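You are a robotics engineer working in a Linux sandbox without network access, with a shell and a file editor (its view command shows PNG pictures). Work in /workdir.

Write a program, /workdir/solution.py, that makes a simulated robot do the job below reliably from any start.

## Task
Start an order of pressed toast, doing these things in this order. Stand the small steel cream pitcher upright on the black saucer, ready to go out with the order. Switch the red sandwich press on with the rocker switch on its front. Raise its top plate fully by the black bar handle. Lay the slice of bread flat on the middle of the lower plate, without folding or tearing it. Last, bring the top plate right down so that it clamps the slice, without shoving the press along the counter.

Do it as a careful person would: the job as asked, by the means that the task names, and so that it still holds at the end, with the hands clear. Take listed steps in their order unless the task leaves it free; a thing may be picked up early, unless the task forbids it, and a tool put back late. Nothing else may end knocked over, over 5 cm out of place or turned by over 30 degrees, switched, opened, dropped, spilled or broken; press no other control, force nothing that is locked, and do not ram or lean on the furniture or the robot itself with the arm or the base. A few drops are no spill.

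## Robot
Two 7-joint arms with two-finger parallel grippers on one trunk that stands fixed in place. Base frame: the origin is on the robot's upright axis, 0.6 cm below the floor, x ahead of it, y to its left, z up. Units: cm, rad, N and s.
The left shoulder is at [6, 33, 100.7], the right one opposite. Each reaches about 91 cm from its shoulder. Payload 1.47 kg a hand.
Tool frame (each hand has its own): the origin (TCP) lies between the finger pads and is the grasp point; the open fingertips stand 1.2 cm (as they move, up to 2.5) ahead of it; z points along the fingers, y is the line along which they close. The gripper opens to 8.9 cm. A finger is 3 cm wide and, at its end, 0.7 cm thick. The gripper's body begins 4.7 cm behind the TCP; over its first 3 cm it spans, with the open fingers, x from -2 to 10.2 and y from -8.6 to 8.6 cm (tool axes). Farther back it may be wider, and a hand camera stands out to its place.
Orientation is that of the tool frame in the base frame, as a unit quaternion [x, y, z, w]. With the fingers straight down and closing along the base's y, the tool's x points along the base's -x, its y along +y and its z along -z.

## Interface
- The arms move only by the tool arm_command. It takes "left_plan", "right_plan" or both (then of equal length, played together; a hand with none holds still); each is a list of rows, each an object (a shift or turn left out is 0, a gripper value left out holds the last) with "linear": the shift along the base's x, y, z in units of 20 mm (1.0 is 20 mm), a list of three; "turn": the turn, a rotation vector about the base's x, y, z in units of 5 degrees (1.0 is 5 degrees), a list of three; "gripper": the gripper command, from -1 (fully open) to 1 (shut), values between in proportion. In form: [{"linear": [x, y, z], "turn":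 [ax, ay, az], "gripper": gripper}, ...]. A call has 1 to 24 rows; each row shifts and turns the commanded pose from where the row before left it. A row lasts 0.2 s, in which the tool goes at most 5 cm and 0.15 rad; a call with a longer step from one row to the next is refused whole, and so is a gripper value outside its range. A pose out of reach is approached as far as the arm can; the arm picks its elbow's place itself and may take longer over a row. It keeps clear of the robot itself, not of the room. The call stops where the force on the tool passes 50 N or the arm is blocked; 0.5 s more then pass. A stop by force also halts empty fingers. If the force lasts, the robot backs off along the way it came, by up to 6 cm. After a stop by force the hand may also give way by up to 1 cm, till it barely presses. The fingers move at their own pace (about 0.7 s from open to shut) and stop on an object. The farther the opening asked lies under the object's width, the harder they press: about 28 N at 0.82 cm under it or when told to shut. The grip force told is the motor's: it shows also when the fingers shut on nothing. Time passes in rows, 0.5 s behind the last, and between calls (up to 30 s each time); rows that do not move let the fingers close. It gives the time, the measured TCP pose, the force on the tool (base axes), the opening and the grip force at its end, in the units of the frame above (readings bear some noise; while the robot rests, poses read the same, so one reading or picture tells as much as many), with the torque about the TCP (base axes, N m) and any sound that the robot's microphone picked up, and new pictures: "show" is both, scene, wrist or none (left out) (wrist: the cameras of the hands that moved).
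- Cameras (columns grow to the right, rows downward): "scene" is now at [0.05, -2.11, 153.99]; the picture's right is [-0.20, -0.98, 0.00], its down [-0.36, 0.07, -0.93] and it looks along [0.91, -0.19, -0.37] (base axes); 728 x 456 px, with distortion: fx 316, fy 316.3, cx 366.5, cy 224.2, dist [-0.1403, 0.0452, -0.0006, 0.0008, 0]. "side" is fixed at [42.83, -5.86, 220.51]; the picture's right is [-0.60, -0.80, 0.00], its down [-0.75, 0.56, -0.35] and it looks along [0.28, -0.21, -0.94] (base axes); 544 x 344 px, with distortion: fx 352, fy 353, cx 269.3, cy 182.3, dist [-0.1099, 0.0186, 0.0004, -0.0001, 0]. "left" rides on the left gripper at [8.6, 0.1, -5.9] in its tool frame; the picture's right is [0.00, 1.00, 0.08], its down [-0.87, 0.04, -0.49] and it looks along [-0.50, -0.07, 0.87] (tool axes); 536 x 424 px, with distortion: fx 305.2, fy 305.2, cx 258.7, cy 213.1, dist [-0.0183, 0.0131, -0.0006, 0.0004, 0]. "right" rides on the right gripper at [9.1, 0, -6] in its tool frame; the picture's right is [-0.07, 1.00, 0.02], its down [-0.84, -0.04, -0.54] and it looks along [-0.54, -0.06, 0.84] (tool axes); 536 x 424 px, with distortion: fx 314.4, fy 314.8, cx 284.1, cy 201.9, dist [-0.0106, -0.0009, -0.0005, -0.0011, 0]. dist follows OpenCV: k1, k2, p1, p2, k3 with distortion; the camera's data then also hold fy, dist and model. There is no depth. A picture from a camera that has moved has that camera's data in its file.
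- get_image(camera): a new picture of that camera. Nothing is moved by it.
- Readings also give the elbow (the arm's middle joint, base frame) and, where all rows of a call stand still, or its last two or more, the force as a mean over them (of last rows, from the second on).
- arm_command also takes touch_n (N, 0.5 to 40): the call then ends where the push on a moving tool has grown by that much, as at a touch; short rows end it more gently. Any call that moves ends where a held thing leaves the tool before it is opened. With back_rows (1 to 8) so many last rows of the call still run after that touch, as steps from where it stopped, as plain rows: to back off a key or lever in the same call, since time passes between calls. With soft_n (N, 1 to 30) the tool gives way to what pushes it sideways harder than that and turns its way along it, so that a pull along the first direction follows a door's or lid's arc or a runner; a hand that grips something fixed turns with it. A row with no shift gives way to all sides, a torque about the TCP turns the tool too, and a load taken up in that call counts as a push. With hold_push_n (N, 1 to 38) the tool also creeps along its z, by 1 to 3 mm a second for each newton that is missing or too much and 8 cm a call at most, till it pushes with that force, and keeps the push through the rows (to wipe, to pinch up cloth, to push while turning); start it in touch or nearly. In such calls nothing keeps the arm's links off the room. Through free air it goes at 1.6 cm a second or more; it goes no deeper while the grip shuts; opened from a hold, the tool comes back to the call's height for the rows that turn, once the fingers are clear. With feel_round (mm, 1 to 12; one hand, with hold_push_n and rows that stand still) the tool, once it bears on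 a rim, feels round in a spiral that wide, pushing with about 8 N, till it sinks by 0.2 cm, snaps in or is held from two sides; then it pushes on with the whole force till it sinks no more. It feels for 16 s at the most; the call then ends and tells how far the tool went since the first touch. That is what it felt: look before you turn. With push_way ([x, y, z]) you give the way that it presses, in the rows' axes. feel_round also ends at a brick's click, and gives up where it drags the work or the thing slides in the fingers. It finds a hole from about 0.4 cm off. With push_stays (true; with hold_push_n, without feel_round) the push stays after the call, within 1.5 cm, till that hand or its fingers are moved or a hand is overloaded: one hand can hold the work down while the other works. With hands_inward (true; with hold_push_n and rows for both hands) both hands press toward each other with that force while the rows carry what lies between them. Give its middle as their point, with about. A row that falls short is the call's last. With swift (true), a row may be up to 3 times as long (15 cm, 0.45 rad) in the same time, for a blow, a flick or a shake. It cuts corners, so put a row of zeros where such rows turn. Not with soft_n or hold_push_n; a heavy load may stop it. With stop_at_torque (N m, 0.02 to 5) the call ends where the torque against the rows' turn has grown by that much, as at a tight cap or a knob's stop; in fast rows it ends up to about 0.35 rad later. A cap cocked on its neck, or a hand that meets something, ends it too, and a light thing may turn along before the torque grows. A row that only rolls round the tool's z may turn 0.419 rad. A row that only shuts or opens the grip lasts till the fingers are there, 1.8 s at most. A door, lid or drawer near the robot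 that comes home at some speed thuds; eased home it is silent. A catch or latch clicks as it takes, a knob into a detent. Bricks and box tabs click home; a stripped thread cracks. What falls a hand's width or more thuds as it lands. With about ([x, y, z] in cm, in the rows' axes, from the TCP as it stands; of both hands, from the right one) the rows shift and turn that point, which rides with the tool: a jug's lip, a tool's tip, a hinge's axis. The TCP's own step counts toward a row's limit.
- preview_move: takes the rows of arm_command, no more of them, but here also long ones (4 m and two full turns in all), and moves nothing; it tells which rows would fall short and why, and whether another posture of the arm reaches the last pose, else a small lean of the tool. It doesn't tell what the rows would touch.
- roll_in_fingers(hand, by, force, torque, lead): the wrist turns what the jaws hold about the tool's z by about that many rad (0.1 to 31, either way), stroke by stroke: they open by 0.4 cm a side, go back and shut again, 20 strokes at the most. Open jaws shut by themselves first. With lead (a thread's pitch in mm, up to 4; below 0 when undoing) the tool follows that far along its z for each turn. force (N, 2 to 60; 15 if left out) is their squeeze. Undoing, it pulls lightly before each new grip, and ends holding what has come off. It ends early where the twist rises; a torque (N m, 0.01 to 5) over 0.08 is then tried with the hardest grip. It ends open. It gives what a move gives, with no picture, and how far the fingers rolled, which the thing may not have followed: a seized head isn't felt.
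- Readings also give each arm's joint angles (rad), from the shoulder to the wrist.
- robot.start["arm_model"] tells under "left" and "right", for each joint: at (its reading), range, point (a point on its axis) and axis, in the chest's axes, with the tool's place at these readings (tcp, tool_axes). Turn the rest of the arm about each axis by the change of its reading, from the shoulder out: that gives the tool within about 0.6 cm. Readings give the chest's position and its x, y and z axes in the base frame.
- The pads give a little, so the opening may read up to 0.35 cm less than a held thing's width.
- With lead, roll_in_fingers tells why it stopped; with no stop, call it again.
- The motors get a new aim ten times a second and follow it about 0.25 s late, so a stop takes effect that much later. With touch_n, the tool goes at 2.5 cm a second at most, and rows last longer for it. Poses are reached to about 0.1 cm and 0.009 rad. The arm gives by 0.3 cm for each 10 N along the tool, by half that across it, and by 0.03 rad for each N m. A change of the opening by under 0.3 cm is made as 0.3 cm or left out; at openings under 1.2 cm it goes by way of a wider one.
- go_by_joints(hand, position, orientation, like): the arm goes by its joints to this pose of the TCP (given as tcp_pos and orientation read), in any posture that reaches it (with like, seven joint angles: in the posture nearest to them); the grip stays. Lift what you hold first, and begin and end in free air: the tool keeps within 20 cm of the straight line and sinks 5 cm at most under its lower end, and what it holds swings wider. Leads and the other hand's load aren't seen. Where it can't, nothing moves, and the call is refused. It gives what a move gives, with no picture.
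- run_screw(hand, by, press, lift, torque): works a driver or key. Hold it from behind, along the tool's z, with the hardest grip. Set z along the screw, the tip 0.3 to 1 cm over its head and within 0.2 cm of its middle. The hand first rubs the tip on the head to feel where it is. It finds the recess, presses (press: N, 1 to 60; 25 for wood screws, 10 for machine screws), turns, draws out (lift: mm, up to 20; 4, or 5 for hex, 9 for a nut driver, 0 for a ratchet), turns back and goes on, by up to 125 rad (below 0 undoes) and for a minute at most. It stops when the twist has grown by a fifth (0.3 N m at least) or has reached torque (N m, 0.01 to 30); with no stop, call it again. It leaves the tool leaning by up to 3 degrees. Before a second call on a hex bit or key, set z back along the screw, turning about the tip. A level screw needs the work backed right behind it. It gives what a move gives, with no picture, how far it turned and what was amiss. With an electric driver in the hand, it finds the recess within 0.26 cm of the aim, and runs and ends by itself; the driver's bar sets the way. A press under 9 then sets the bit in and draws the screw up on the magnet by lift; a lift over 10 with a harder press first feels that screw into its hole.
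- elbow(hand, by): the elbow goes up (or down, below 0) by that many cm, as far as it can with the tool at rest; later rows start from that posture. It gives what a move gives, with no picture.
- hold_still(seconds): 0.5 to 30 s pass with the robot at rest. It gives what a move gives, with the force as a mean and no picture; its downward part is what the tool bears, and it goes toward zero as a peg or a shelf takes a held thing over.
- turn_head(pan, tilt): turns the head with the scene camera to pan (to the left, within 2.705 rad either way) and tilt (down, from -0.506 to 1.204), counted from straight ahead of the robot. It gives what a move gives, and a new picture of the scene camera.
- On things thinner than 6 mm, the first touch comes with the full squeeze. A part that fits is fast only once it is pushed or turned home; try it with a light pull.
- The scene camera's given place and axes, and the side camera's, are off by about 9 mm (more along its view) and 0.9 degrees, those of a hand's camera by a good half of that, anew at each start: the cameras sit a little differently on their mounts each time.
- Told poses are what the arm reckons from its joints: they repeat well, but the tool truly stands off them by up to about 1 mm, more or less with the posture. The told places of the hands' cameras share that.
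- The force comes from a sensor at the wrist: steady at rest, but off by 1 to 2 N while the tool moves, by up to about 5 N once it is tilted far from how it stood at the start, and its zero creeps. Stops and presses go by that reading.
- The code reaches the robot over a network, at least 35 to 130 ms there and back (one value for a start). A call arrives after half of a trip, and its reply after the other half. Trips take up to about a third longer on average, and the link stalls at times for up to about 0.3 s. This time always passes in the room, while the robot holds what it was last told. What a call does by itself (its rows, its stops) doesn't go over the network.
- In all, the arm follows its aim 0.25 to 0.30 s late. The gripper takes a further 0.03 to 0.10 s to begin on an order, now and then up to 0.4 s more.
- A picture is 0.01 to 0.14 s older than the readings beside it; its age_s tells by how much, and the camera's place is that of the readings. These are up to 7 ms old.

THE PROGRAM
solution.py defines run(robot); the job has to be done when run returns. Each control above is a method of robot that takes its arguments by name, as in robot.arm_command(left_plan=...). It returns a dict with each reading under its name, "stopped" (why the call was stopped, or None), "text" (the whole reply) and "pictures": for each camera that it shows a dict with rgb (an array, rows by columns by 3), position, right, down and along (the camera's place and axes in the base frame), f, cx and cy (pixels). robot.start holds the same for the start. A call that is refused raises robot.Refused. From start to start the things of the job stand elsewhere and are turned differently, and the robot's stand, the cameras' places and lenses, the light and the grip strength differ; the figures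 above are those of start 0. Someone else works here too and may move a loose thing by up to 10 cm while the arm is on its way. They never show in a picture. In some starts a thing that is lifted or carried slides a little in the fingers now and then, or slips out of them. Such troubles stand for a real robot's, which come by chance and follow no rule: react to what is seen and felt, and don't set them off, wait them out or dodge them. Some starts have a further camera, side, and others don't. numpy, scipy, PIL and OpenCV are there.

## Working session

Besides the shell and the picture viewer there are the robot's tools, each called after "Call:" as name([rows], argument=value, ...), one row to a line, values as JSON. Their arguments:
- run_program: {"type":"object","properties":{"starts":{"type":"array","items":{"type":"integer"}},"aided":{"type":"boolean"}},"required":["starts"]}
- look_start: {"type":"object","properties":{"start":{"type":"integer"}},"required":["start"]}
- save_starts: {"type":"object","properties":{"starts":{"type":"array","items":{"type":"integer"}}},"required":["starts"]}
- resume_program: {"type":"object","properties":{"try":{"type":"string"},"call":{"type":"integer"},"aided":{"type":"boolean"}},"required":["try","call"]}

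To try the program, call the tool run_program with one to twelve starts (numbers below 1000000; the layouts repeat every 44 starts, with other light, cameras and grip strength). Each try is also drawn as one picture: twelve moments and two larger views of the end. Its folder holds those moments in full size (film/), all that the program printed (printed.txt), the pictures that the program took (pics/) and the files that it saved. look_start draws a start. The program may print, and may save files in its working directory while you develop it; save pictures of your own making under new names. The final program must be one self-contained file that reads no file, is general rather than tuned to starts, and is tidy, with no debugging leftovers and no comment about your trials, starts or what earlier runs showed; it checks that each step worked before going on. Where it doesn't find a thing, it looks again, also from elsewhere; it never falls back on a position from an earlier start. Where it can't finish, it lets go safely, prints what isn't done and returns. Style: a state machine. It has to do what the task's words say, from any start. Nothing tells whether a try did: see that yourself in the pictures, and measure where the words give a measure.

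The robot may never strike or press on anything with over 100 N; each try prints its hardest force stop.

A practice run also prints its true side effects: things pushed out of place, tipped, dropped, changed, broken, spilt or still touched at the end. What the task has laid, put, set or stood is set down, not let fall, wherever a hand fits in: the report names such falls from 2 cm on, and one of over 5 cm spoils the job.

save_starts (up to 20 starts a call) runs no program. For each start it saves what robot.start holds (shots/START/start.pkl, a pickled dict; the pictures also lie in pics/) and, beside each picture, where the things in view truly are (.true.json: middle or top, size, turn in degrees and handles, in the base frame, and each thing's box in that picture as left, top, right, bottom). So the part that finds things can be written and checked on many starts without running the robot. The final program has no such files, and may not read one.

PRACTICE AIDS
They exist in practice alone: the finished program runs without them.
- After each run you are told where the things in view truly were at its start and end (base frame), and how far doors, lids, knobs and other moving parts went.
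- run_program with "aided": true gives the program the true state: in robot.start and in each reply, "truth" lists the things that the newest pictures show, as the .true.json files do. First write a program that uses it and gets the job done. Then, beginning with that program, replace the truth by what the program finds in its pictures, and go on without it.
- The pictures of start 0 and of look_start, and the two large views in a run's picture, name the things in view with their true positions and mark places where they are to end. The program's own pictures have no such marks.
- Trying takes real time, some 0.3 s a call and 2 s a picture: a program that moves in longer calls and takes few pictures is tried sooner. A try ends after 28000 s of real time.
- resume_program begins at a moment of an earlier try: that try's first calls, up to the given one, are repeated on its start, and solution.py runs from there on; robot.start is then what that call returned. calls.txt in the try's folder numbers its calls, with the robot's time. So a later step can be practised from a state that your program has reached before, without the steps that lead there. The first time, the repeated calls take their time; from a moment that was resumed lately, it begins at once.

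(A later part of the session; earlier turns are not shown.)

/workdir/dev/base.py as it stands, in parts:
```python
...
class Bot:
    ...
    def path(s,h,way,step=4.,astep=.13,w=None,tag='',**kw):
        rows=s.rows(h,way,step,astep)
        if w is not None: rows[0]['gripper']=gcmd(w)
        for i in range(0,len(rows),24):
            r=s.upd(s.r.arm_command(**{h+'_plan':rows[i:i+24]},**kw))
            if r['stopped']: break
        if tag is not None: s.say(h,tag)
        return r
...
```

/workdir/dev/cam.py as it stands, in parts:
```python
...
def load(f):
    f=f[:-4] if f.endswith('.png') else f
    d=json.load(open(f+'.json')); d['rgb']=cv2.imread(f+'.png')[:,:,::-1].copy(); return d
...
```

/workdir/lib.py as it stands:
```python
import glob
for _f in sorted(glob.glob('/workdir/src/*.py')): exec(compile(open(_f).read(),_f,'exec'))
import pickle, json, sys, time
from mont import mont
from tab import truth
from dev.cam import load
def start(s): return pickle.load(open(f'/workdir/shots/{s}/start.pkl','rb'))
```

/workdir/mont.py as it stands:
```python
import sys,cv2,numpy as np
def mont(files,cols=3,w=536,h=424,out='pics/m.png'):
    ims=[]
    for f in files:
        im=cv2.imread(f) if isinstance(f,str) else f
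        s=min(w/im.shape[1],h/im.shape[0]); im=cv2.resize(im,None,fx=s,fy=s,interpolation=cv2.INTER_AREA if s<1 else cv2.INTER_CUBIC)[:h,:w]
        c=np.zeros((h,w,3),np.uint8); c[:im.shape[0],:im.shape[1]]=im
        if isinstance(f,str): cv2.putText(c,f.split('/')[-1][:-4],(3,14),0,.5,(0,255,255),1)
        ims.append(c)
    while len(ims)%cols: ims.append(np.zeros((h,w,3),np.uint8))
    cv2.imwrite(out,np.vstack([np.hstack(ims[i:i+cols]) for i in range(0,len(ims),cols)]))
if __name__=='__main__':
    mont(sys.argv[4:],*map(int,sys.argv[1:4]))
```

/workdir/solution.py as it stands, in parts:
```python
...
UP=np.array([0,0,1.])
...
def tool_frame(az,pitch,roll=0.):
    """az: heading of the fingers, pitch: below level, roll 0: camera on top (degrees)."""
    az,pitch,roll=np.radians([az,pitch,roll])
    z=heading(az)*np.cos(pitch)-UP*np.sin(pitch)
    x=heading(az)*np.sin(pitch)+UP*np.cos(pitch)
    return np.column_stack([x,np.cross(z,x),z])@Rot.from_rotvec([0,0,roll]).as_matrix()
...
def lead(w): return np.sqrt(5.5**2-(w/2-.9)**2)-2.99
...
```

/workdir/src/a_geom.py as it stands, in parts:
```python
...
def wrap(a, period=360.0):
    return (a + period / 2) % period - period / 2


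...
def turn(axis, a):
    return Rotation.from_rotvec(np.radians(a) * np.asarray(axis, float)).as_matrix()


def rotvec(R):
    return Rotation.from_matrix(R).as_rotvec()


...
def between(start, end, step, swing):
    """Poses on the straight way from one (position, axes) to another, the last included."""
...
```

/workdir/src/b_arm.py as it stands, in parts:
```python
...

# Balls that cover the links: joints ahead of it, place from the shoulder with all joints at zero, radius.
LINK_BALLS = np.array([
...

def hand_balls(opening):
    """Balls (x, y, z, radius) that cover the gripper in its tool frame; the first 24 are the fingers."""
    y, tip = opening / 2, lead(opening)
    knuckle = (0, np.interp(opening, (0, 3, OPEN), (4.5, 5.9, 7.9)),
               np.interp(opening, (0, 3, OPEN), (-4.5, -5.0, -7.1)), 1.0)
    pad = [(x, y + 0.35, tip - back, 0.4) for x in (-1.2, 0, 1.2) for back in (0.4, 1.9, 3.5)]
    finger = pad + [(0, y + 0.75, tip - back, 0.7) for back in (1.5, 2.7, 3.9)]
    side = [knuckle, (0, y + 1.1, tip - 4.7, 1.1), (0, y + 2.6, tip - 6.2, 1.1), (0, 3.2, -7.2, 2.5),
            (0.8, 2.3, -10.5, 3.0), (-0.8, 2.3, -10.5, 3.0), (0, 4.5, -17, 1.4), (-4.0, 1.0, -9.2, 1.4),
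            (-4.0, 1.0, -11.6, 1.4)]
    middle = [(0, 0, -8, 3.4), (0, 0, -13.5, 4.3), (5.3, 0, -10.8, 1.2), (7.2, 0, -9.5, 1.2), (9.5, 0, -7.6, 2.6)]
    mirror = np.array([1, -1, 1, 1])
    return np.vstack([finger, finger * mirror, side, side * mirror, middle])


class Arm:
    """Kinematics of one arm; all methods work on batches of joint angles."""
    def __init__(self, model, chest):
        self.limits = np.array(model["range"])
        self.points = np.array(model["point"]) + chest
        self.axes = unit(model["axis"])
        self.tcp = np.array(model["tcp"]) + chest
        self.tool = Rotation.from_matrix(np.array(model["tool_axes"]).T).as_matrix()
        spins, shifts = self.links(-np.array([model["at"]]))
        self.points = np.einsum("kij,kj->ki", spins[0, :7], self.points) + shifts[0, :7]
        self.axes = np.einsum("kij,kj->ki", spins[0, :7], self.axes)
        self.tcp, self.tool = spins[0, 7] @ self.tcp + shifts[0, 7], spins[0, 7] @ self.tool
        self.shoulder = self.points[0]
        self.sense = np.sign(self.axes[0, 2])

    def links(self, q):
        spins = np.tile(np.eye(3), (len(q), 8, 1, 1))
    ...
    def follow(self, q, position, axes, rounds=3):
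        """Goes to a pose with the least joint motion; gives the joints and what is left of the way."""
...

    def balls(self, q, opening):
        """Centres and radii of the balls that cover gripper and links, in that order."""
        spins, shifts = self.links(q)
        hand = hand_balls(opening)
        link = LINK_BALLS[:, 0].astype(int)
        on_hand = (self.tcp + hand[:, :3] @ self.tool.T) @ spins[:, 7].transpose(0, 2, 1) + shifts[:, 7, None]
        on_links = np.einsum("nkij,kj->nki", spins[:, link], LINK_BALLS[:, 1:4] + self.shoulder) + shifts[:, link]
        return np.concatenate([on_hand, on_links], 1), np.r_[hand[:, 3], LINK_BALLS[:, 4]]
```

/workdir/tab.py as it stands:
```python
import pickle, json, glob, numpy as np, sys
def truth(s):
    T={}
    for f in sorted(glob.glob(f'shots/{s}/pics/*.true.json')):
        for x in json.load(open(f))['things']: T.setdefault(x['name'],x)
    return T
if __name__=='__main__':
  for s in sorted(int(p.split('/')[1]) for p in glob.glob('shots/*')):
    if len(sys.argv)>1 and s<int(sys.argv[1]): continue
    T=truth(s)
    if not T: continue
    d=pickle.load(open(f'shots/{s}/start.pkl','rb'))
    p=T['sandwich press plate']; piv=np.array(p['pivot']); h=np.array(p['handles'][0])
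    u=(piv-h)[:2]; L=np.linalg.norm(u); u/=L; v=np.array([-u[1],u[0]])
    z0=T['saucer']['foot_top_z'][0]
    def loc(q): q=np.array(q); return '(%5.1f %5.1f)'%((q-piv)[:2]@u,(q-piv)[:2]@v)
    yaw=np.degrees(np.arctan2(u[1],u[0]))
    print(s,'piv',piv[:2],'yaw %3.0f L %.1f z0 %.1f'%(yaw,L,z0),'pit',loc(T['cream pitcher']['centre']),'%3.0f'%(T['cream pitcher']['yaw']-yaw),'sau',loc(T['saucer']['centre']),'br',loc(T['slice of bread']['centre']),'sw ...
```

View /workdir/pics/m.png

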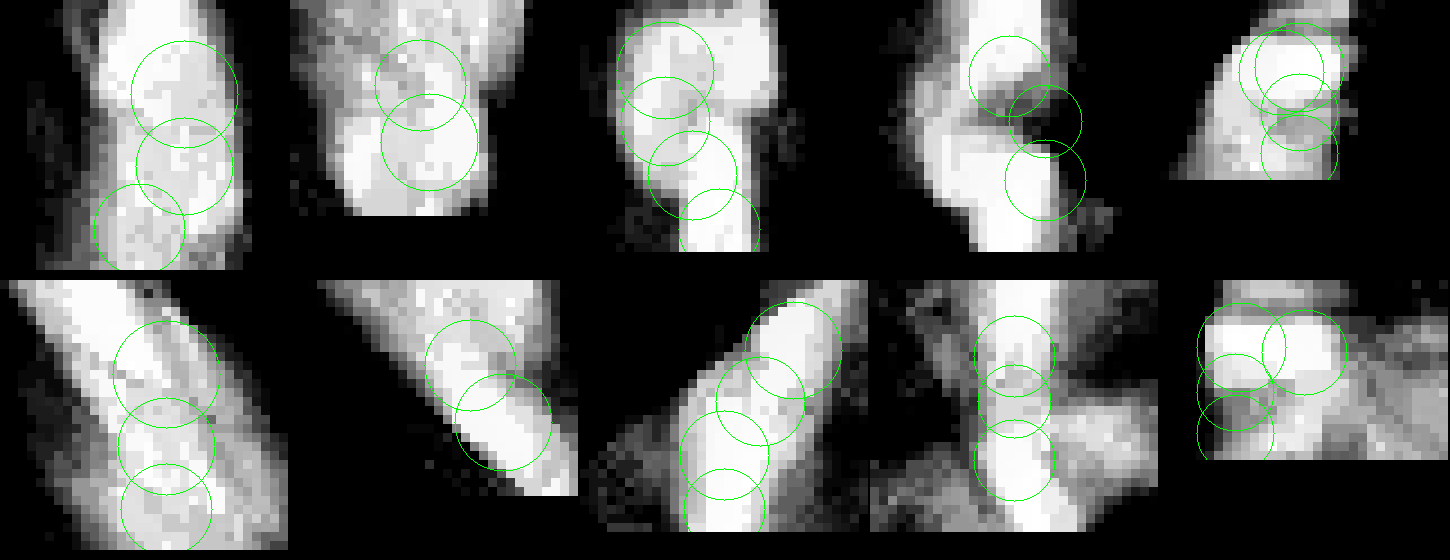

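```bash
cd /workdir; python3 - <<'E'
s=open('src/b_arm.py').read()
a=s.index('# Balls that cover the links'); b=s.index('def hand_balls')
s=s[:a]+'''# Balls that cover the right arm's links (the left arm is its mirror image): the number of
# joints that carry the ball, its place from the shoulder with all joints at zero, its radius.
LINK_BALLS = np.array([
    (2, 0, 5, 1, 6.2), (2, 0, 5, 10, 5.8), (2, 0, 1, 17, 5.5), (3, 1.5, 1, 23, 5.5),
    (3, 5.2, 2, 29.3, 5.8), (4, 5.2, -6, 29.3, 5.8), (4, 1.5, -6, 35, 5), (4, -2.5, -3, 41, 5),
    (4, -2.5, 0, 47, 4.6), (5, -2.5, -2.5, 52, 4.8), (5, -2.5, -7, 57, 4.2), (5, -2.5, -6, 63.5, 4.6),
    (6, -2.5, 1, 63.5, 4.8), (6, -9.5, 0, 63, 5), (6, -10.1, 0, 68, 4.4), (6, -10.1, 0, 72.5, 4.4)])
FINGER_BALLS, HAND_BALLS = 24, 47


'''+s[b:]
s=s.replace('''in its tool frame; the first 24 are the fingers."""''','''in its tool frame, the fingers first."""''')
s=s.replace('''        self.sense = np.sign(self.axes[0, 2])
''','''        self.sense = np.sign(self.axes[0, 2])
        self.cover = LINK_BALLS[:, 1:4] * [1, self.sense, 1] + self.shoulder
''').replace("LINK_BALLS[:, 1:4] + self.shoulder) + shifts","self.cover) + shifts")
s=s.replace('''    def balls(self''','''    def postures(self, position, axes):
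        """Several postures for each of these poses, with the index of the pose that each reaches."""
        seeds = np.array([(swivel, -0.2, -swivel, 1.7, *wrist, 0) for swivel in (-0.9, 0, 0.9)
                          for wrist in ((0, 1.0), (1.5, 1.0), (-1.5, 1.0), (0, -0.7))])
        index = np.repeat(np.arange(len(position)), len(seeds))
        q, position, axes = np.tile(seeds, (len(position), 1)), position[index], axes[index]
        wrist = position - 25 * axes[:, :, 2] - self.shoulder
        q[:, 0] += self.sense * np.arctan2(wrist[:, 1], np.maximum(wrist[:, 0], 5))
        for _ in range(4):
            twist = self.pose(q)[1].transpose(0, 2, 1) @ axes
            roll = np.arctan2(twist[:, 1, 0] - twist[:, 0, 1], twist[:, 0, 0] + twist[:, 1, 1])
            q[:, 6] = wrap(q[:, 6] + self.sense * roll, 2 * np.pi)
            q, rest = self.follow(q, position, axes, 4)
        return q[rest < 0.05], index[rest < 0.05]

    def slack(self, q):
        """How far the joints are from their stops, and the elbow from straight."""
        return np.minimum(np.minimum(q - self.limits[:, 0], self.limits[:, 1] - q).min(1), q[:, 3] - 0.42)

    def balls(self''')
open('src/b_arm.py','w').write(s)
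E
cat > src/c_world.py <<'E'
# ---------------------------------------------------------------- the things and the room

PITCHER_RIM, PITCHER_BELLY, PITCHER_HEIGHT = 3.2, 3.8, 9.0
SAUCER_RADIUS, SAUCER_HEIGHT, SAUCER_FLOOR = 7.2, 2.1, 1.2
BOWL_RADIUS, BOWL_HEIGHT = 7.5, 4.7
BREAD_THICKNESS = 1.25
# The press in its own frame: from the counter under the hinge, x to its back, y to its left.
HINGE = np.array([0.0, 0.0, 7.15])
BAR = np.array([-30.1, 0.0, 8.55])
BAR_RADIUS = 1.1
ROCKER = np.array([-25.67, -11.0, 2.1])
PLATE = np.array([-12.5, 0.0, 5.5])
FULLY_RAISED = 100.0


def box(origin, axes, low, high, rounding=0.0):
    """The distance function of a box."""
    middle, half = np.add(low, high) / 2, np.subtract(high, low) / 2 - rounding

    def distance(points):
        out = np.abs((points - origin) @ axes - middle) - half
        return np.linalg.norm(np.maximum(out, 0), axis=-1) + np.minimum(out.max(-1), 0) - rounding
    return distance


def drum(foot, radius, low, high):
    """The distance function of an upright cylinder."""
    def distance(points):
        aside = np.linalg.norm(points[..., :2] - foot[:2], axis=-1) - radius
        above = np.abs(points[..., 2] - foot[2] - (low + high) / 2) - (high - low) / 2
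        return np.hypot(np.maximum(aside, 0), np.maximum(above, 0)) + np.minimum(np.maximum(aside, above), 0)
    return distance


def rod(a, b, radius):
    """The distance function of a rod with round ends."""
    a, along = np.asarray(a, float), np.subtract(b, a)

    def distance(points):
        part = np.clip((points - a) @ along / (along @ along), 0, 1)
        return np.linalg.norm(points - a - part[..., None] * along, axis=-1) - radius
    return distance


class Place:
    """Where a thing stands and how it is turned."""

    def __init__(self, at, yaw=0.0):
        self.at, self.yaw = np.array(at, float), float(yaw)
        self.axes = turn(UP, yaw)

    def world(self, points):
        return self.at + np.asarray(points, float) @ self.axes.T

    def local(self, points):
        return (np.asarray(points, float) - self.at) @ self.axes


def swung(points, angle):
    """Points of the shut top plate when it is raised by that angle (in the press's frame)."""
    return HINGE + (np.asarray(points, float) - HINGE) @ turn((0, 1, 0), angle).T


class Kitchen:
    """What is known of the room. The counter's place is on its front edge, level with the
    cereal dispenser's left side, with x toward the wall."""

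    def __init__(self):
        self.counter = self.press = self.kettle = self.bowl = None
        self.pitcher = self.saucer = self.bread = None
        self.kettle_radius = 0.0
        self.raised = 0.0

    @property
    def height(self):
        return self.counter.at[2]

    def solids(self, raised=None, without=()):
        """Distance functions of all that the arms keep clear of, by name."""
        raised = self.raised if raised is None else raised
        room, press = (self.counter.at, self.counter.axes), self.press
        top_axes = press.axes @ turn((0, 1, 0), raised)
        handle = press.world(swung([(-25, 10, 9.3), BAR + (0, 10, 0), BAR - (0, 10, 0), (-25, -10, 9.3)], raised))
        solids = {
            "counter": box(*room, (0, -60, -95), (70, 250, 0)),
            "drawers": box(*room, (-17, -60, -95), (5, 250, -4.8)),
            "back wall": box(*room, (60, -60, 0), (99, 250, 150)),
            "shelf": box(*room, (36, 0, 51), (70, 250, 85)),
            "dispenser": box(*room, (27, -60, 0), (70, 2, 150)),
            "side wall": box(*room, (-150, -99, -95), (70, -46, 150)),
            "jam bins": box(*room, (-150, -60, 15), (-4, -33, 33)),
            "side shelf": box(*room, (-150, -60, 40), (2, -28, 150)),
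            "back table": box(*room, (-150, -60, -95), (-62, 250, 0)),
            "press": box(press.at, press.axes, (-25.4, -15, -3), (1.5, 15, PLATE[2]), 1.0),
            "top plate": box(press.world(HINGE), top_axes, (-25.4, -15, -1.0), (0.5, 15, 4.3), 1.0),
            "left stay": rod(*handle[:2], BAR_RADIUS), "bar": rod(*handle[1:3], BAR_RADIUS),
            "right stay": rod(*handle[2:], BAR_RADIUS)}
        if self.kettle:
            solids["kettle"] = drum(self.kettle.at, self.kettle_radius + 0.5, 0, 36)
            solids["kettle handles"] = drum(self.kettle.at, self.kettle_radius + 5, 22, 31)
        if self.bowl:
            solids["bowl"] = drum(self.bowl.at, BOWL_RADIUS, 0, BOWL_HEIGHT)
        if self.pitcher:
            solids["pitcher"] = drum(self.pitcher.at, PITCHER_RIM + 0.2, 0, PITCHER_HEIGHT)
            solids["ear"] = box(self.pitcher.at, self.pitcher.axes, (3, -0.4, 2), (6.9, 0.4, 8.3), 0.4)
        if self.saucer:
            beside = self.counter.local(self.saucer.at)[1]
            solids["saucer"] = drum(self.saucer.at, SAUCER_RADIUS, 0, SAUCER_HEIGHT)
            solids["batter cup"] = box(*room, (4, beside + 10, 0), (70, 250, 12))
            solids["waffle iron"] = box(*room, (10, beside + 22, 0), (70, 250, 24))
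        return {name: solid for name, solid in solids.items() if name not in without}


E
cat > src/d_body.py <<'E'
# ---------------------------------------------------------------- planning and moving

class Trouble(Exception):
    """A step did not work out."""


class Body:
    """The robot: its readings, its moves, and the choice of hand and posture for them."""

    def __init__(self, robot):
        self.robot = robot
        self.now = dict(robot.start)
        chest = np.array(self.now["chest position"])
        self.arms = {hand: Arm(self.now["arm_model"][hand], chest) for hand in HANDS}
        self.aim = {hand: self.pose(hand) for hand in HANDS}

    def call(self, control, **arguments):
        reply = getattr(self.robot, control)(**arguments)
        self.now.update(reply)
        return reply

    def pose(self, hand):
        return np.array(self.now[hand + "_tcp_pos"]), Rotation.from_quat(self.now[hand + "_orientation"]).as_matrix()

    def joints(self, hand):
        return np.array(self.now[hand + "_joint angles"])

    def opening(self, hand):
        return float(np.clip(self.now[hand + "_opening"], 0, OPEN))

    def force(self, hand):
        return np.array(self.now[hand + "_wrist_force"])

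    def glide(self, hand, poses, step=3.0, swing=0.12, opening=None, **options):
        """Goes through the poses in rows of at most that step and swing; tells why it stopped, if it did."""
        poses = list(poses)
        way = [self.aim[hand]]
        for pose in poses:
            way += between(way[-1], pose, step, swing)
        rows = [{"linear": ((b[0] - a[0]) / 2).tolist(), "turn": (np.degrees(rotvec(b[1] @ a[1].T)) / 5).tolist()}
                for a, b in zip(way, way[1:])]
        if opening is not None:
            rows[0]["gripper"] = float(1 - 2 * opening / OPEN)
        for first in range(0, len(rows), 24):
            part = rows[first:first + 24]
            stopped = self.call("arm_command", **{hand + "_plan": part}, **options)["stopped"]
            if stopped:
                self.aim[hand] = self.pose(hand)
                return stopped
            self.aim[hand] = way[first + len(part)]
        if np.linalg.norm(self.aim[hand][0] - self.pose(hand)[0]) > 1.5:
            self.aim[hand] = self.pose(hand)
            return "the hand fell short"
        return None

    def move(self, hand, poses, **options):
        """A glide that has to get to its end."""
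        stopped = self.glide(hand, poses, **options)
        if stopped:
            raise Trouble(stopped)

    def shifted(self, hand, shift):
        return [(self.aim[hand][0] + shift, self.aim[hand][1])]

    def grip(self, hand, opening):
        self.glide(hand, [self.aim[hand]], opening=opening)

    def own_parts(self, hand):
        """Distance functions of the trunk, the head and the other arm."""
        other = HANDS[hand == "left"]
        centres = self.arms[other].balls(self.joints(other)[None], OPEN)[0][0, HAND_BALLS:]
        shoulder, elbow, wrist = self.arms[other].shoulder, centres[4:6].mean(0), centres[11:13].mean(0)
        return {"mast": rod((-9, 0, 70), (-7, 0, 150), 5), "head": rod((-5, -3, 155), (-5, 3, 155), 10),
                "other column": rod(shoulder - 30 * UP, shoulder, 8), "other upper arm": rod(shoulder, elbow, 10),
                "other forearm": rod(elbow, wrist, 10), "other hand": rod(centres[13], self.pose(other)[0], 11)}

    def strain(self, hand, q, opening, solids, touched=()):
        """For each posture its least clearance, and a cost that grows near things and joint stops.

        The fingers are not held against the solids named in touched."""
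        arm = self.arms[hand]
        centres, radii = arm.balls(q, opening)
        radii = radii + 1.0 * (np.arange(len(radii)) >= HAND_BALLS + 2)
        gaps = [(solid(centres) - radii)[:, FINGER_BALLS * (name in touched):].min(1)
                for name, solid in {**solids, **self.own_parts(hand)}.items()]
        outer = np.r_[0, 12, FINGER_BALLS:HAND_BALLS, HAND_BALLS + 11:len(radii)]
        inner = np.arange(HAND_BALLS, HAND_BALLS + 4)
        apart = np.linalg.norm(centres[:, outer, None] - centres[:, None, inner], axis=-1)
        gaps.append((apart - radii[outer, None] - radii[inner]).min((1, 2)))
        gaps.append((rod(arm.shoulder - 30 * UP, arm.shoulder, 7.5)(centres[:, outer]) - radii[outer]).min(1))
        gaps = np.array(gaps)
        return gaps.min(0), 3 * np.exp(-np.maximum(gaps, -9)).sum(0) + 3 * np.exp(-arm.slack(q) / 0.15)

    def choose(self, ways, stages, hands=HANDS):
        """Picks the hand, the way and the first posture that keep best clear, and goes there.

        A way is (cost, poses, note). A stage is (opening, solids, touched) and holds on the
        stretch up to the pose of the same number. Gives the hand, the poses and the note."""
        positions = np.array([[pose[0] for pose in way[1]] for way in ways])
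        axes = np.array([[pose[1] for pose in way[1]] for way in ways])
        liking = np.array([way[0] for way in ways], float)
        rough = np.zeros(len(ways))
        for k, (opening, solids, touched) in enumerate(stages):
            balls = hand_balls(opening)
            centres = positions[:, k, None] + balls[:, :3] @ axes[:, k].transpose(0, 2, 1)
            gaps = np.array([(solid(centres) - balls[:, 3])[:, FINGER_BALLS * (name in touched):].min(1)
                             for name, solid in solids.items()])
            rough = np.maximum(rough, np.where(gaps.min(0) > 0, 3 * np.exp(-np.abs(gaps)).sum(0), np.inf))
        found = []
        for hand in hands:
            reach = np.linalg.norm(positions - 24.7 * axes[..., 2] - self.arms[hand].shoulder, axis=-1).max(1)
            order = [k for k in np.argsort(rough + liking) if np.isfinite(rough[k]) and reach[k] < 72.5]
            for first in range(0, len(order), 40):
                batch = np.array(order[first:first + 40])
                if found and rough[batch[0]] + liking[batch[0]] > min(f[0] for f in found) - 0.1:
                    break
                found += [(cost + liking[batch[k]], hand, q, batch[k])
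                          for cost, q, k in self.rehearse(hand, positions[batch], axes[batch], stages)]
        found.sort(key=lambda f: f[0])
        for cost, hand, q, k in found[:12]:
            if self.travel(hand, q, stages[0][1], ways[k][1][0]):
                print('   chose',hand,round(cost,2),ways[k][2],q.round(2)) #DBG
                return hand, ways[k][1], ways[k][2]
        raise Trouble("no hand has a clear way")

    def rehearse(self, hand, positions, axes, stages):
        """Runs the model arm along the ways; gives (cost, first posture, way) for each clear run."""
        arm = self.arms[hand]
        q, index = arm.postures(positions[:, 0], axes[:, 0])
        first, cost = q, np.zeros(len(q))
        for k, stage in enumerate(stages):
            before = max(k - 1, 0)
            shift = positions[:, k] - positions[:, before]
            spin = rotvec(axes[:, k] @ axes[:, before].transpose(0, 2, 1))
            n = int(1 + max(np.linalg.norm(shift, axis=1).max() / 6, np.linalg.norm(spin, axis=1).max() / 0.25))
            for part in np.arange(1, n + 1) / n:
                if not len(q):
                    return []
                last = q
                q, rest = arm.follow(q, (positions[:, before] + part * shift)[index],
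                                     (Rotation.from_rotvec(part * spin).as_matrix() @ axes[:, before])[index])
                gap, strain = self.strain(hand, q, *stage)
                jump = np.abs(q - last).max(1)
                cost = np.maximum(cost, strain + 4 * np.maximum(jump - 0.3, 0))
                keep = (rest < 0.1) & (gap > 0) & (arm.slack(q) > 0.06)
                q, index, first, cost = q[keep], index[keep], first[keep], cost[keep]
        cost = cost + 0.04 * np.linalg.norm(first - self.joints(hand), axis=1) + 0.05 * np.abs(first[:, 4])
        return list(zip(cost, first, index))

    def route(self, hand, goal, solids):
        """Postures, from the present one to the goal, between which the joints can go straight."""
        arm, start, opening = self.arms[hand], self.joints(hand), self.opening(hand)
        ends = self.strain(hand, np.array([start, goal]), opening, solids)[0]
        parts = np.linspace(0, 1, 22)[:, None]

        def clear(a, b):
            q = (a[:, None] + (b - a)[:, None] * parts).reshape(-1, 7)
            need = np.minimum(*(gap - 0.3 + 2 * np.abs(q - end).max(1) for gap, end in zip(ends, (start, goal))))
            return (self.strain(hand, q, opening, solids)[0] > np.minimum(need, 2.0)).reshape(len(a), -1).all(1)

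        if clear(start[None], goal[None])[0]:
            return [start, goal]
        random = np.random.default_rng(0)
        for spread in (0.25, 0.4, 0.6, 0.9):
            via = start + (goal - start) * random.uniform(0, 1, (120, 7)) + random.normal(0, spread, (120, 7))
            via[:, 1] -= spread / 2
            via = via[arm.slack(via) > 0.15]
            via = via[self.strain(hand, via, opening, solids)[0] > 2.0] if len(via) else via
            for end in (start, goal):
                via = via[clear(np.tile(end, (len(via), 1)), via)] if len(via) else via
            if len(via):
                return [start, min(via, key=lambda q: np.linalg.norm(q - start) + np.linalg.norm(q - goal)), goal]
        return None

    def travel(self, hand, goal, solids, pose=None):
        """Takes the arm to a posture by its joints; tells whether it got there."""
        route = self.route(hand, goal, solids)
        if route is None:
            print('   no route',hand,goal.round(2)) #DBG
            return False
        stops = np.vstack([np.linspace(a, b, 2 + int(np.abs((b - a) / [1, 1, 1, 1, 1, 1, 3]).max() / 1.0))[1:]
                           for a, b in zip(route, route[1:])])
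        poses = list(zip(*self.arms[hand].pose(stops)))
        poses[-1] = pose or poses[-1]
        for q, (position, axes) in zip(stops, poses):
            try:
                stopped = self.call("go_by_joints", hand=hand, position=position.tolist(),
                                    orientation=Rotation.from_matrix(axes).as_quat().tolist(), like=q.tolist())["stopped"]
            except self.robot.Refused as e:
                print('   refused',e) #DBG
                return False
            self.aim[hand] = self.pose(hand) if stopped else (position, axes)
            if np.abs(q-self.joints(hand)).max()>.05: print('   posture off',(q-self.joints(hand)).round(2)) #DBG
            if stopped:
                raise Trouble(stopped)
        return True


E
cat > dev/aid.py <<'E'
import time, pickle, json, glob
np.set_printoptions(precision=2,suppress=True,linewidth=150)
class DBody(Body):
    def __init__(s,robot,n=11):
        if 'arm_model' not in robot.start: robot.start['arm_model']=pickle.load(open(f'/workdir/shots/{n}/start.pkl','rb'))['arm_model']
        if 'left_tcp_pos' not in robot.start: robot.start.update(robot.hold_still(seconds=.5))
        super().__init__(robot); s.T={x['name']:x for x in robot.start.get('truth',[])}; s.t0=time.time(); s.n=0
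    def call(s,c,**k):
        r=super().call(c,**k)
        for x in r.get('truth') or []: s.T[x['name']]=x
        return r
    def pic(s,c,tag=''):
        p=dict(s.call('get_image',camera=c)['pictures'][c]); s.n+=1
        if c in HANDS: p['pose']=s.pose(c); p['opening']=s.opening(c)
        p['truth']=dict(s.T); pickle.dump(p,open(f'v{s.n:02d}_{c}_{tag}.pkl','wb')); return p
    def say(s,h,tag,*a): print(tag,'t',s.now['t'],s.pose(h)[0],'F',s.force(h),'w',s.opening(h),'g',s.now[h+'_grip_force'],(s.now['stopped'] or '')[:70],*a)
    def bread(s,tag=''):
        t=s.T['slice of bread']; print('   bread',tag,t['centre'],t['corners'],t['top_z'],'real',round(time.time()-s.t0)); return np.array(t['centre'])
def kitchen11(T):
    K=Kitchen(); z0=91.92
    K.counter=Place(Place((69.4,-48,z0),-3.2).world((-31.5,11,0)),-3.2)
    K.press=Place((74.3,-14.2,z0),-7.0); K.kettle=Place((88.3,30.6,z0)); K.kettle_radius=15
    K.bowl=Place((58,-38.9,z0)); K.pitcher=Place((69,14.6,z0),80); K.saucer=Place((57.6,34.1,z0))
    return K
def look_ways(target,dist,headings,downs):
    ways=[]
    for hd,dn in itertools.product(headings,downs):
        R=tool_frame(hd,dn-22); c=target-dist*tool_frame(hd,dn)[:,2]
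        ways.append((abs(hd-headings[0])/100+abs(dn-downs[0])/50,[(c-R@[8.8,0,-6],R)],(hd,dn)))
    return ways
E
cat > dev/e4.py <<'E'
def run(robot):
    b=DBody(robot); K=kitchen11(b.T); P=K.press
    def look(h,t,d,hs,ds,tag):
        try: b.choose(look_ways(t,d,hs,ds),[(OPEN,K.solids(),())],[h]); b.pic(h,tag)
        except Trouble as e: print(tag,e)
    look('left',K.pitcher.at+9*UP,20,[0,-15,-30],[70,60],'pit')
    b.grip('left',4); b.pic('left','pit'); b.grip('left',OPEN)
    look('left',P.world((-12,15,5)),28,[-75,-60],[30,40,50],'pressside')
    ways=[]
    for hd,pt,z in itertools.product(range(-90,91,10),range(30,91,10),(6.5,7.2)):
        R=tool_frame(hd,pt); g=K.pitcher.at+z*UP; e=K.saucer.at+(z+1.2)*UP; back=-3*R[:,2]+4*UP
        ways.append((0,[(g+back,R),(g,R),(g+3*UP,R),(e+1.8*UP,R),(e,R),(e+back,R)],(hd,pt,z)))
    S=K.solids(); S2=K.solids(without=('pitcher','ear'))
    h,po,n=b.choose(ways,[(OPEN,S,()),(OPEN,S,('pitcher',))]+[(OPEN,S2,())]*4,['left'])
    b.pic(h,'pre'); b.move(h,po[1:2],step=1); b.say(h,'at'); b.pic(h,'at'); b.grip(h,5.5); b.say(h,'grip')
    b.move(h,po[2:3],step=.7); b.say(h,'up',b.T['cream pitcher']); b.move(h,po[3:4],step=1.2); b.pic(h,'over')
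    b.glide(h,b.shifted(h,-3*UP),step=.2,touch_n=3); b.say(h,'down',b.T['cream pitcher']); b.grip(h,OPEN); b.move(h,po[5:],step=1); b.pic(h,'set'); print(b.T['cream pitcher'])
    K.pitcher=Place(K.saucer.at+1.2*UP,80)
    print(b.travel('left',np.array([-.3,-.7,0,2.0,0,1.6,0]),K.solids()))
    look('right',P.world((-17,0,10)),32,[10,30,0],[70,60],'press'); b.grip('right',4); b.pic('right','press')
    look('right',P.world((-20,-12,6)),22,[60,50],[35,45,55],'press')
    b.grip('right',0)
    ways=[]; tips=np.array([(x,y,lead(0)) for x in(-1.45,1.45) for y in(-.65,.65)]); u=P.axes[:,0]
    for hd,pt,ro in itertools.product(range(-10,61,5),range(20,61,5),range(-120,121,15)):
        R=tool_frame(P.yaw+hd,pt,ro); d=tips@R.T@u; k=np.argsort(-d)
        if d[k[0]]-d[k[1]]<.3: continue
        p=P.world(ROCKER)-R@tips[k[0]]
        ways.append((0,[(p-4*u+2*UP,R),(p-1*u,R),(p+.2*u,R)],(hd,pt,ro)))
    S=K.solids(); h,po,n=b.choose(ways,[(0,S,())]+[(0,S,('press',))]*2)
    b.pic(h,'sw'); b.move(h,po[1:2],step=1); b.pic(h,'sw'); b.move(h,b.shifted(h,.7*u))
    for k in range(8):
        b.glide(h,b.shifted(h,.1*u)); b.say(h,'sw',b.T['sandwich press switch']['now'],b.T['sandwich press plate']['pivot'])
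        if abs(b.force(h)@u)>9: break
    b.move(h,po[1::-1]); b.pic(h,'swon')
    look('right',P.world((-20,-12,6)),22,[60,50],[35,45,55],'on')
    look('right',P.world((-17,0,10)),32,[10,30,0],[70,60],'on')
E
cat > mk.sh <<'E'
#!/bin/bash
cd /workdir; cat src/*.py "$@" > solution.py; python3 -m py_compile solution.py; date
E
chmod +x mk.sh
cat > fake.py <<'E'
"""A kinematic stand-in for the robot, to dry-run programs."""
from lib import *
class Fake:
    class Refused(Exception): pass
    def __init__(s,n):
        s.start=start(n); s.start['truth']=list(truth(n).values()); s.now=dict(s.start); s.calls=0
        s.A={h:Arm(s.start['arm_model'][h],np.array(s.start['chest position'])) for h in HANDS}
    def set(s,h,q):
        p,R=s.A[h].pose(q); s.now.update({h+'_joint angles':q[0].tolist(),h+'_tcp_pos':p[0].tolist(),h+'_orientation':Rotation.from_matrix(R[0]).as_quat().tolist()})
    def go_by_joints(s,hand,position,orientation,like): s.calls+=1; s.set(hand,np.array([like])); return dict(s.now)
    def arm_command(s,**k):
        s.calls+=1
        for h in HANDS:
            if h+'_plan' not in k: continue
            q=np.array([s.now[h+'_joint angles']]); p,R=s.A[h].pose(q)
            for r in k[h+'_plan']:
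                p=p+2*np.array(r['linear']); R=Rotation.from_rotvec(np.radians(r['turn'])*5).as_matrix()@R; q,e=s.A[h].follow(q,p,R)
                if 'gripper' in r: s.now[h+'_opening']=(1-r['gripper'])/2*OPEN
            s.set(h,q)
        return dict(s.now)
    def get_image(s,camera): return dict(s.now)
    def hold_still(s,seconds): return dict(s.now)
    def turn_head(s,pan,tilt): return dict(s.now)
if __name__=='__main__':
    import os; os.makedirs('/tmp/f',exist_ok=True); os.chdir('/tmp/f')
    exec(compile(open('/workdir/solution.py').read(),'/workdir/solution.py','exec')); f=Fake(int(sys.argv[1])); run(f); print(f.calls,'calls')
E
./mk.sh dev/aid.py dev/e4.py; time python3 fake.py 11 | cut -c1-150 | grep -v "^sw"
```

```text
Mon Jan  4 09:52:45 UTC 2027
   chose left 0.13 (0, 70) [-0.59 -0.25  0.91  2.14 -0.12  0.46  0.47]
   chose left 0.58 (-60, 40) [ 1.53 -0.99 -1.28  2.5   0.48  0.16 -1.52]
   chose left 2.33 (40, 40, 7.2) [ 1.29  0.5  -0.94  1.64 -0.52  0.89  1.45]
at t 0.0 [69.   14.6  99.12] F [0. 0. 0.] w 8.89 g 0.1 
grip t 0.0 [69.   14.6  99.12] F [0. 0. 0.] w 5.5 g 0.1 Traceback (most recent call last):
  File "/workdir/fake.py", line 26, in <module>
    exec(compile(open('/workdir/solution.py').read(),'/workdir/solution.py','exec')); f=Fake(int(sys.argv[1])); run(f); print(f.calls,'calls')
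                                                                                                                ~~~^^^
  File "/workdir/solution.py", line 540, in run
    b.move(h,po[2:3],step=.7); b.say(h,'up',b.T['cream pitcher']); b.move(h,po[3:4],step=1.2); b.pic(h,'over')
                                            ~~~^^^^^^^^^^^^^^^^^
KeyError: 'cream pitcher'

real	0m1.768s
user	0m1.533s
sys	0m0.163s
```

```bash
cd /workdir; sed -i "s#f'shots/{s}/pics/\*.true#f'/workdir/shots/{s}/pics/*.true#" tab.py; time python3 fake.py 11 | cut -c1-150 | grep  "chose\|calls\|route\|hand"
```

```text
   chose left 0.13 (0, 70) [-0.59 -0.25  0.91  2.14 -0.12  0.46  0.47]
   chose left 0.58 (-60, 40) [ 1.53 -0.99 -1.28  2.5   0.48  0.16 -1.52]
   chose left 2.33 (40, 40, 7.2) [ 1.29  0.5  -0.94  1.64 -0.52  0.89  1.45]
{'name': 'cream pitcher', 'centre': [69.0, 14.6, 96.4], 'size': [10.7, 7.6, 9.0], 'yaw': 80.0, 'tilt': 0, 'foot_top_z': [91.9, 100.9], 'handles': [[69
   chose right 0.15 (10, 70) [ 0.23 -0.66  0.22  2.21 -0.07  0.88  0.31]
   chose right 0.43 (60, 45) [ 0.25 -0.39 -0.78  2.48  1.02  1.17 -2.08]
   no route right [ 0.09 -0.08 -0.51  2.97 -1.27 -1.1  -0.55]
   no route right [-0.03 -0.07 -0.39  2.97 -1.27 -1.11 -0.55]
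   no route right [ 0.19 -0.21 -0.61  2.93 -1.39 -0.91 -0.39]
   no route right [-0.82 -0.07  0.4   2.96 -1.26 -1.16 -0.53]
   no route right [-0.72 -0.17  0.31  2.92 -1.36 -1.07 -0.35]
   no route right [ 0.01 -0.   -0.47  2.88 -1.4  -1.16 -0.51]
   no route right [-0.93  0.06  0.45  2.78 -1.53 -1.16 -0.2 ]
   no route right [-0.89 -0.    0.43  2.88 -1.4  -1.16 -0.51]
   no route right [-0.62 -0.25  0.25  2.99 -1.23 -1.02 -0.35]
   no route right [-0.04  0.06 -0.43  2.78 -1.51 -1.21 -0.19]
   no route right [ 0.83 -0.58 -1.27  2.96 -1.43 -0.51 -0.52]
   no route right [ 0.1  -0.11 -0.55  2.84 -1.51 -1.01 -0.35]Traceback (most recent call last):
  File "/workdir/fake.py", line 26, in <module>
    exec(compile(open('/workdir/solution.py').read(),'/workdir/solution.py','exec')); f=Fake(int(sys.argv[1])); run(f); print(f.calls,'calls')
                                                                                                                ~~~^^^
  File "/workdir/solution.py", line 553, in run
    S=K.solids(); h,po,n=b.choose(ways,[(0,S,())]+[(0,S,('press',))]*2)
                         ~~~~~~~~^^^^^^^^^^^^^^^^^^^^^^^^^^^^^^^^^^^^^^
  File "/workdir/solution.py", line 420, in choose
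    raise Trouble("no hand has a clear way")
Trouble: no hand has a clear way

real	0m9.687s
user	0m9.193s
sys	0m0.183s
```

```bash
cd /workdir; python3 - <<'E'
s=open('src/d_body.py').read()
a=s.index('        random = np.random.default_rng(0)'); b=s.index('    def travel')
s=s[:a]+'''        random = np.random.default_rng(0)
        trees = [[[start]], [[goal]]]
        for spread in np.linspace(0.15, 0.6, 10):
            tips = [np.array([path[-1] for path in tree]) for tree in trees]
            a, b = (random.choice(tip, 70) for tip in tips)
            via = a + (b - a) * random.beta(0.6, 0.6, (70, 1)) + random.normal(0, spread, (70, 7))
            via = via[(arm.slack(via) > 0.1) & (self.strain(hand, via, opening, solids)[0] > 1.5)]
            if not len(via):
                continue
            nearest = [np.linalg.norm((via[:, None] - tip)[..., :6], axis=-1).argmin(1) for tip in tips]
            free = [clear(tip[near], via) for tip, near in zip(tips, nearest)]
            routes = [trees[0][nearest[0][k]] + [via[k]] + trees[1][nearest[1][k]][::-1]
                      for k in np.flatnonzero(free[0] & free[1])]
            if routes:
                rest, route = min(routes, key=lambda r: np.linalg.norm(np.diff(r, axis=0), axis=1).sum())[1:], [start]
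                while rest:
                    k = max(np.flatnonzero(clear(np.tile(route[-1], (len(rest), 1)), np.array(rest))), default=0)
                    route, rest = route + [rest[k]], rest[k + 1:]
                return route
            for tree, near, ok in zip(trees, nearest, free):
                tree += [tree[near[k]] + [via[k]] for k in np.flatnonzero(ok)]
        return None

'''+s[b:]
s=s.replace("np.minimum(need, 2.0)","np.minimum(need, 1.5)")
open('src/d_body.py','w').write(s)
E
sed -i 's/\[(p-4\*u+2\*UP,R),(p-1\*u,R)/[(p-1*u-7*R[:,2],R),(p-1*u,R)/' dev/e4.py; ./mk.sh dev/aid.py dev/e4.py;  time python3 fake.py 11 | cut -c1-150 | grep  "chose\|calls\|route"
```

```text
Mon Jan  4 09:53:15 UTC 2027
   chose left 0.13 (0, 70) [-0.59 -0.25  0.91  2.14 -0.12  0.46  0.47]
   chose left 0.58 (-60, 40) [ 1.53 -0.99 -1.28  2.5   0.48  0.16 -1.52]
   chose left 2.33 (40, 40, 7.2) [ 1.29  0.5  -0.94  1.64 -0.52  0.89  1.45]
   chose right 0.15 (10, 70) [ 0.23 -0.66  0.22  2.21 -0.07  0.88  0.31]
   chose right 0.43 (60, 45) [ 0.25 -0.39 -0.78  2.48  1.02  1.17 -2.08]
   chose right 2.69 (50, 20, -30) [-0.22 -0.07 -0.46  2.91 -1.55 -1.17 -0.21]
   chose right 0.48 (60, 45) [ 0.25 -0.39 -0.78  2.48  1.02  1.17 -2.08]
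   chose right 0.12 (10, 70) [-0.03 -0.72  0.39  2.21  0.16  0.88  0.13]
44 calls
real	0m3.877s
user	0m3.440s
sys	0m0.135s
```

Call:
run_program(starts=[11], aided=true)

```text
start 11: the program ran to its end; ended at 82 s after 59 calls; force stops 0; side effects: none; picture: runs/005_start11/film.png
truly, at the start (base frame, cm): cream pitcher middle [69.0, 14.6, 96.4], turned 80.0 degrees; saucer middle [57.6, 34.1, 93.0], turned 158.0 degrees; sandwich press switch middle [47.7, -22.0, 94.7], turned to -7.0 degrees (shut -7.0, open 7.0); sandwich press plate middle [60.3, -12.5, 101.2], turned to -0.0 degrees (shut 0.0, open 100.0); slice of bread middle [51.1, 14.2, 92.6]; bowl middle [58.0, -38.9, 94.3], turned -166.0 degrees; batter cup middle [54.2, 51.4, 97.5], turned -102.0 degrees; sugar pourer middle [31.0, -67.9, 142.1], turned -157.0 degrees; oat ring knob middle [69.4, -48.0, 118.4], turned to 0.0 degrees (shut 0.0, open 300.0); sugar pourer middle [22.1, -67.2, 142.1], turned -176.0 degrees; sugar pourer lid middle [31.0, -67.8, 148.1], turned to -0.0 degrees (shut 0.0, open 100.0); grape bin lid middle [25.1, -75.4, 118.5], turned to -0.0 degrees (shut 0.0, open 85.0)
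truly, at the end (base frame, cm): cream pitcher middle [57.1, 35.0, 97.3], turned 81.0 degrees; saucer middle [57.6, 34.1, 93.0], turned 158.0 degrees; sandwich press switch middle [47.7, -22.0, 94.7], turned to 7.0 degrees (shut -7.0, open 7.0); sandwich press plate middle [60.3, -12.5, 101.2], turned to -0.0 degrees (shut 0.0, open 100.0); slice of bread middle [51.1, 14.2, 92.6]; sandwich press middle [62.6, -12.8, 95.3], turned -97.0 degrees; batter cup middle [54.2, 51.4, 97.5], turned -102.0 degrees; bowl middle [58.0, -38.9, 94.3], turned -166.0 degrees; oat ring knob middle [69.4, -48.0, 118.4], turned to 0.0 degrees (shut 0.0, open 300.0)
truly, parts that move: sandwich press switch turns from -7 (shut) to 7 (open) degrees: -7 at the start, -7 to 7 on the way, 7 at the end; sandwich press plate turns from 0 (shut) to 100 (open) degrees: -0 at the start, -0 to -0 on the way, -0 at the end; oat ring knob turns from 0 (shut) to 300 (open) degrees: 0 at the start, 0 to 0 on the way, 0 at the end; sugar pourer lid turns from 0 (shut) to 100 (open) degrees: -0 at the start, -0 to -0 on the way, -0 at the end; grape bin lid turns from 0 (shut) to 85 (open) degrees: -0 at the start, -0 to -0 on the way, -0 at the end; soup kettle heat dial turns from 210 (shut) to 0 (open) degrees: 210 at the start, 210 to 210 on the way, 210 at the end; soup drawer slides from 0 (shut) to 340 (open) mm: 0 at the start, 0 to 0 on the way, 0 at the end; waffle drawer slides from 0 (shut) to 340 (open) mm: 31.9 at the start, 31.9 to 31.9 on the way, 31.9 at the end
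   posture off [-0.05 -0.02  0.05  0.01  0.05 -0.01 -0.04]
   chose left 0.13 (0, 70) [-0.59 -0.25  0.91  2.14 -0.12  0.46  0.47]
   posture off [-0.01  0.03  0.01 -0.01  0.07  0.01 -0.05]
   chose left 0.58 (-60, 40) [ 1.53 -0.99 -1.28  2.5   0.48  0.16 -1.52]
   posture off [ 0.06 -0.03 -0.05  0.   -0.07  0.    0.05]
   chose left 2.33 (40, 40, 7.2) [ 1.29  0.5  -0.94  1.64 -0.52  0.89  1.45]
at t 20.4 [69.02 14.57 99.05] F [ 0.5 -0.7  0.3] w 8.89 g 0.6 
grip t 21.8 [68.96 14.53 99.24] F [ 0.2 -1.7  3.1] w 7.01 g 27.5 
up t 23.4 [ 69.    14.64 102.11] F [ 0.1 -0.4 -2.7] w 7.01 g 27.5  {'name': 'cream pitcher', 'centre': [68.5, 15.5, 99.3], 'size': [10.7, 7.6, 9.0], 'yaw': 81.0, 'tilt': 0, 'foot_top_z': [94.8, 103.8], 'handles': [[69.2, 20.3, 100.0]]}
down t 31.2 [ 57.59  34.14 100.14] F [ 0.  -0.4 -2.7] w 7.01 g 28.1 stopped in row 12 (left hand): the force on the tool changed by as muc {'name': 'cream pitcher', 'centre': [57.1, 35.0, 97.4], 'size': [10.7, 7.6, 9.0], 'yaw': 81.0, 'tilt': 0, 'foot_top_z': [92.8, 101.9], 'handles': [[57.8, 39.8, 98.0]]}
{'name': 'cream pitcher', 'centre': [57.1, 35.0, 97.3], 'size': [10.7, 7.6, 9.0], 'yaw': 81.0, 'tilt': 0, 'foot_top_z': [92.8, 101.8], 'handles': [[57.9, 39.8, 98.0]]}
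   posture off [ 0.05 -0.01 -0.03 -0.01 -0.02  0.02  0.02]
True
   chose right 0.15 (10, 70) [ 0.23 -0.66  0.22  2.21 -0.07  0.88  0.31]
   chose right 0.43 (60, 45) [ 0.25 -0.39 -0.78  2.48  1.02  1.17 -2.08]
   chose right 2.69 (50, 20, -30) [-0.22 -0.07 -0.46  2.91 -1.55 -1.17 -0.21]
sw t 62.4 [ 44.94 -22.39  95.74] F [-2.2  2.  -1.6] w 0.0 g 21.0  -7.0 [74.3, -14.2, 99.1]
sw t 63.3 [ 45.04 -22.38  95.73] F [-1.9  1.7 -1.5] w 0.0 g 20.7  -7.0 [74.3, -14.2, 99.1]
sw t 64.1 [ 45.15 -22.39  95.73] F [-2.1  1.9 -1.4] w 0.0 g 20.8  -6.9 [74.3, -14.2, 99.1]
sw t 65.0 [ 45.2  -22.4   95.73] F [-3.6  1.8 -1.1] w 0.0 g 20.5  -6.6 [74.3, -14.2, 99.1]
sw t 65.9 [ 45.23 -22.42  95.73] F [-4.9  1.9 -1.3] w 0.0 g 21.1  -6.3 [74.3, -14.2, 99.1]
sw t 66.7 [ 45.31 -22.43  95.66] F [-7.4  1.3 -2. ] w 0.0 g 20.8  5.9 [74.3, -14.2, 99.1]
sw t 67.6 [ 45.31 -22.43  95.66] F [-6.8  1.4 -2.7] w 0.0 g 20.3  6.0 [74.3, -14.2, 99.1]
sw t 68.5 [ 45.34 -22.43  95.68] F [-9.   1.4 -2.2] w 0.0 g 20.9  3.4 [74.3, -14.2, 99.1]
   chose right 0.48 (60, 45) [ 0.25 -0.39 -0.78  2.48  1.02  1.17 -2.08]
   chose right 0.12 (10, 70) [-0.03 -0.72  0.39  2.21  0.16  0.88  0.13]
```

```bash
cd /workdir; d=$(ls -d runs/* | tail -1); head -14 $d/printed.txt | cut -c1-220; python3 mont.py 5 320 254 $(ls $d/pics/*.png | tail -n +5)
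```

```text
   posture off [-0.05 -0.02  0.05  0.01  0.05 -0.01 -0.04]
   chose left 0.13 (0, 70) [-0.59 -0.25  0.91  2.14 -0.12  0.46  0.47]
   posture off [-0.01  0.03  0.01 -0.01  0.07  0.01 -0.05]
   chose left 0.58 (-60, 40) [ 1.53 -0.99 -1.28  2.5   0.48  0.16 -1.52]
   posture off [ 0.06 -0.03 -0.05  0.   -0.07  0.    0.05]
   chose left 2.33 (40, 40, 7.2) [ 1.29  0.5  -0.94  1.64 -0.52  0.89  1.45]
at t 20.4 [69.02 14.57 99.05] F [ 0.5 -0.7  0.3] w 8.89 g 0.6 
grip t 21.8 [68.96 14.53 99.24] F [ 0.2 -1.7  3.1] w 7.01 g 27.5 
up t 23.4 [ 69.    14.64 102.11] F [ 0.1 -0.4 -2.7] w 7.01 g 27.5  {'name': 'cream pitcher', 'centre': [68.5, 15.5, 99.3], 'size': [10.7, 7.6, 9.0], 'yaw': 81.0, 'tilt': 0, 'foot_top_z': [94.8, 103.8], 'handles': [[69.2,
down t 31.2 [ 57.59  34.14 100.14] F [ 0.  -0.4 -2.7] w 7.01 g 28.1 stopped in row 12 (left hand): the force on the tool changed by as muc {'name': 'cream pitcher', 'centre': [57.1, 35.0, 97.4], 'size': [10.7, 7.6, 9.0],
{'name': 'cream pitcher', 'centre': [57.1, 35.0, 97.3], 'size': [10.7, 7.6, 9.0], 'yaw': 81.0, 'tilt': 0, 'foot_top_z': [92.8, 101.8], 'handles': [[57.9, 39.8, 98.0]]}
   posture off [ 0.05 -0.01 -0.03 -0.01 -0.02  0.02  0.02]
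True
   chose right 0.15 (10, 70) [ 0.23 -0.66  0.22  2.21 -0.07  0.88  0.31]
```

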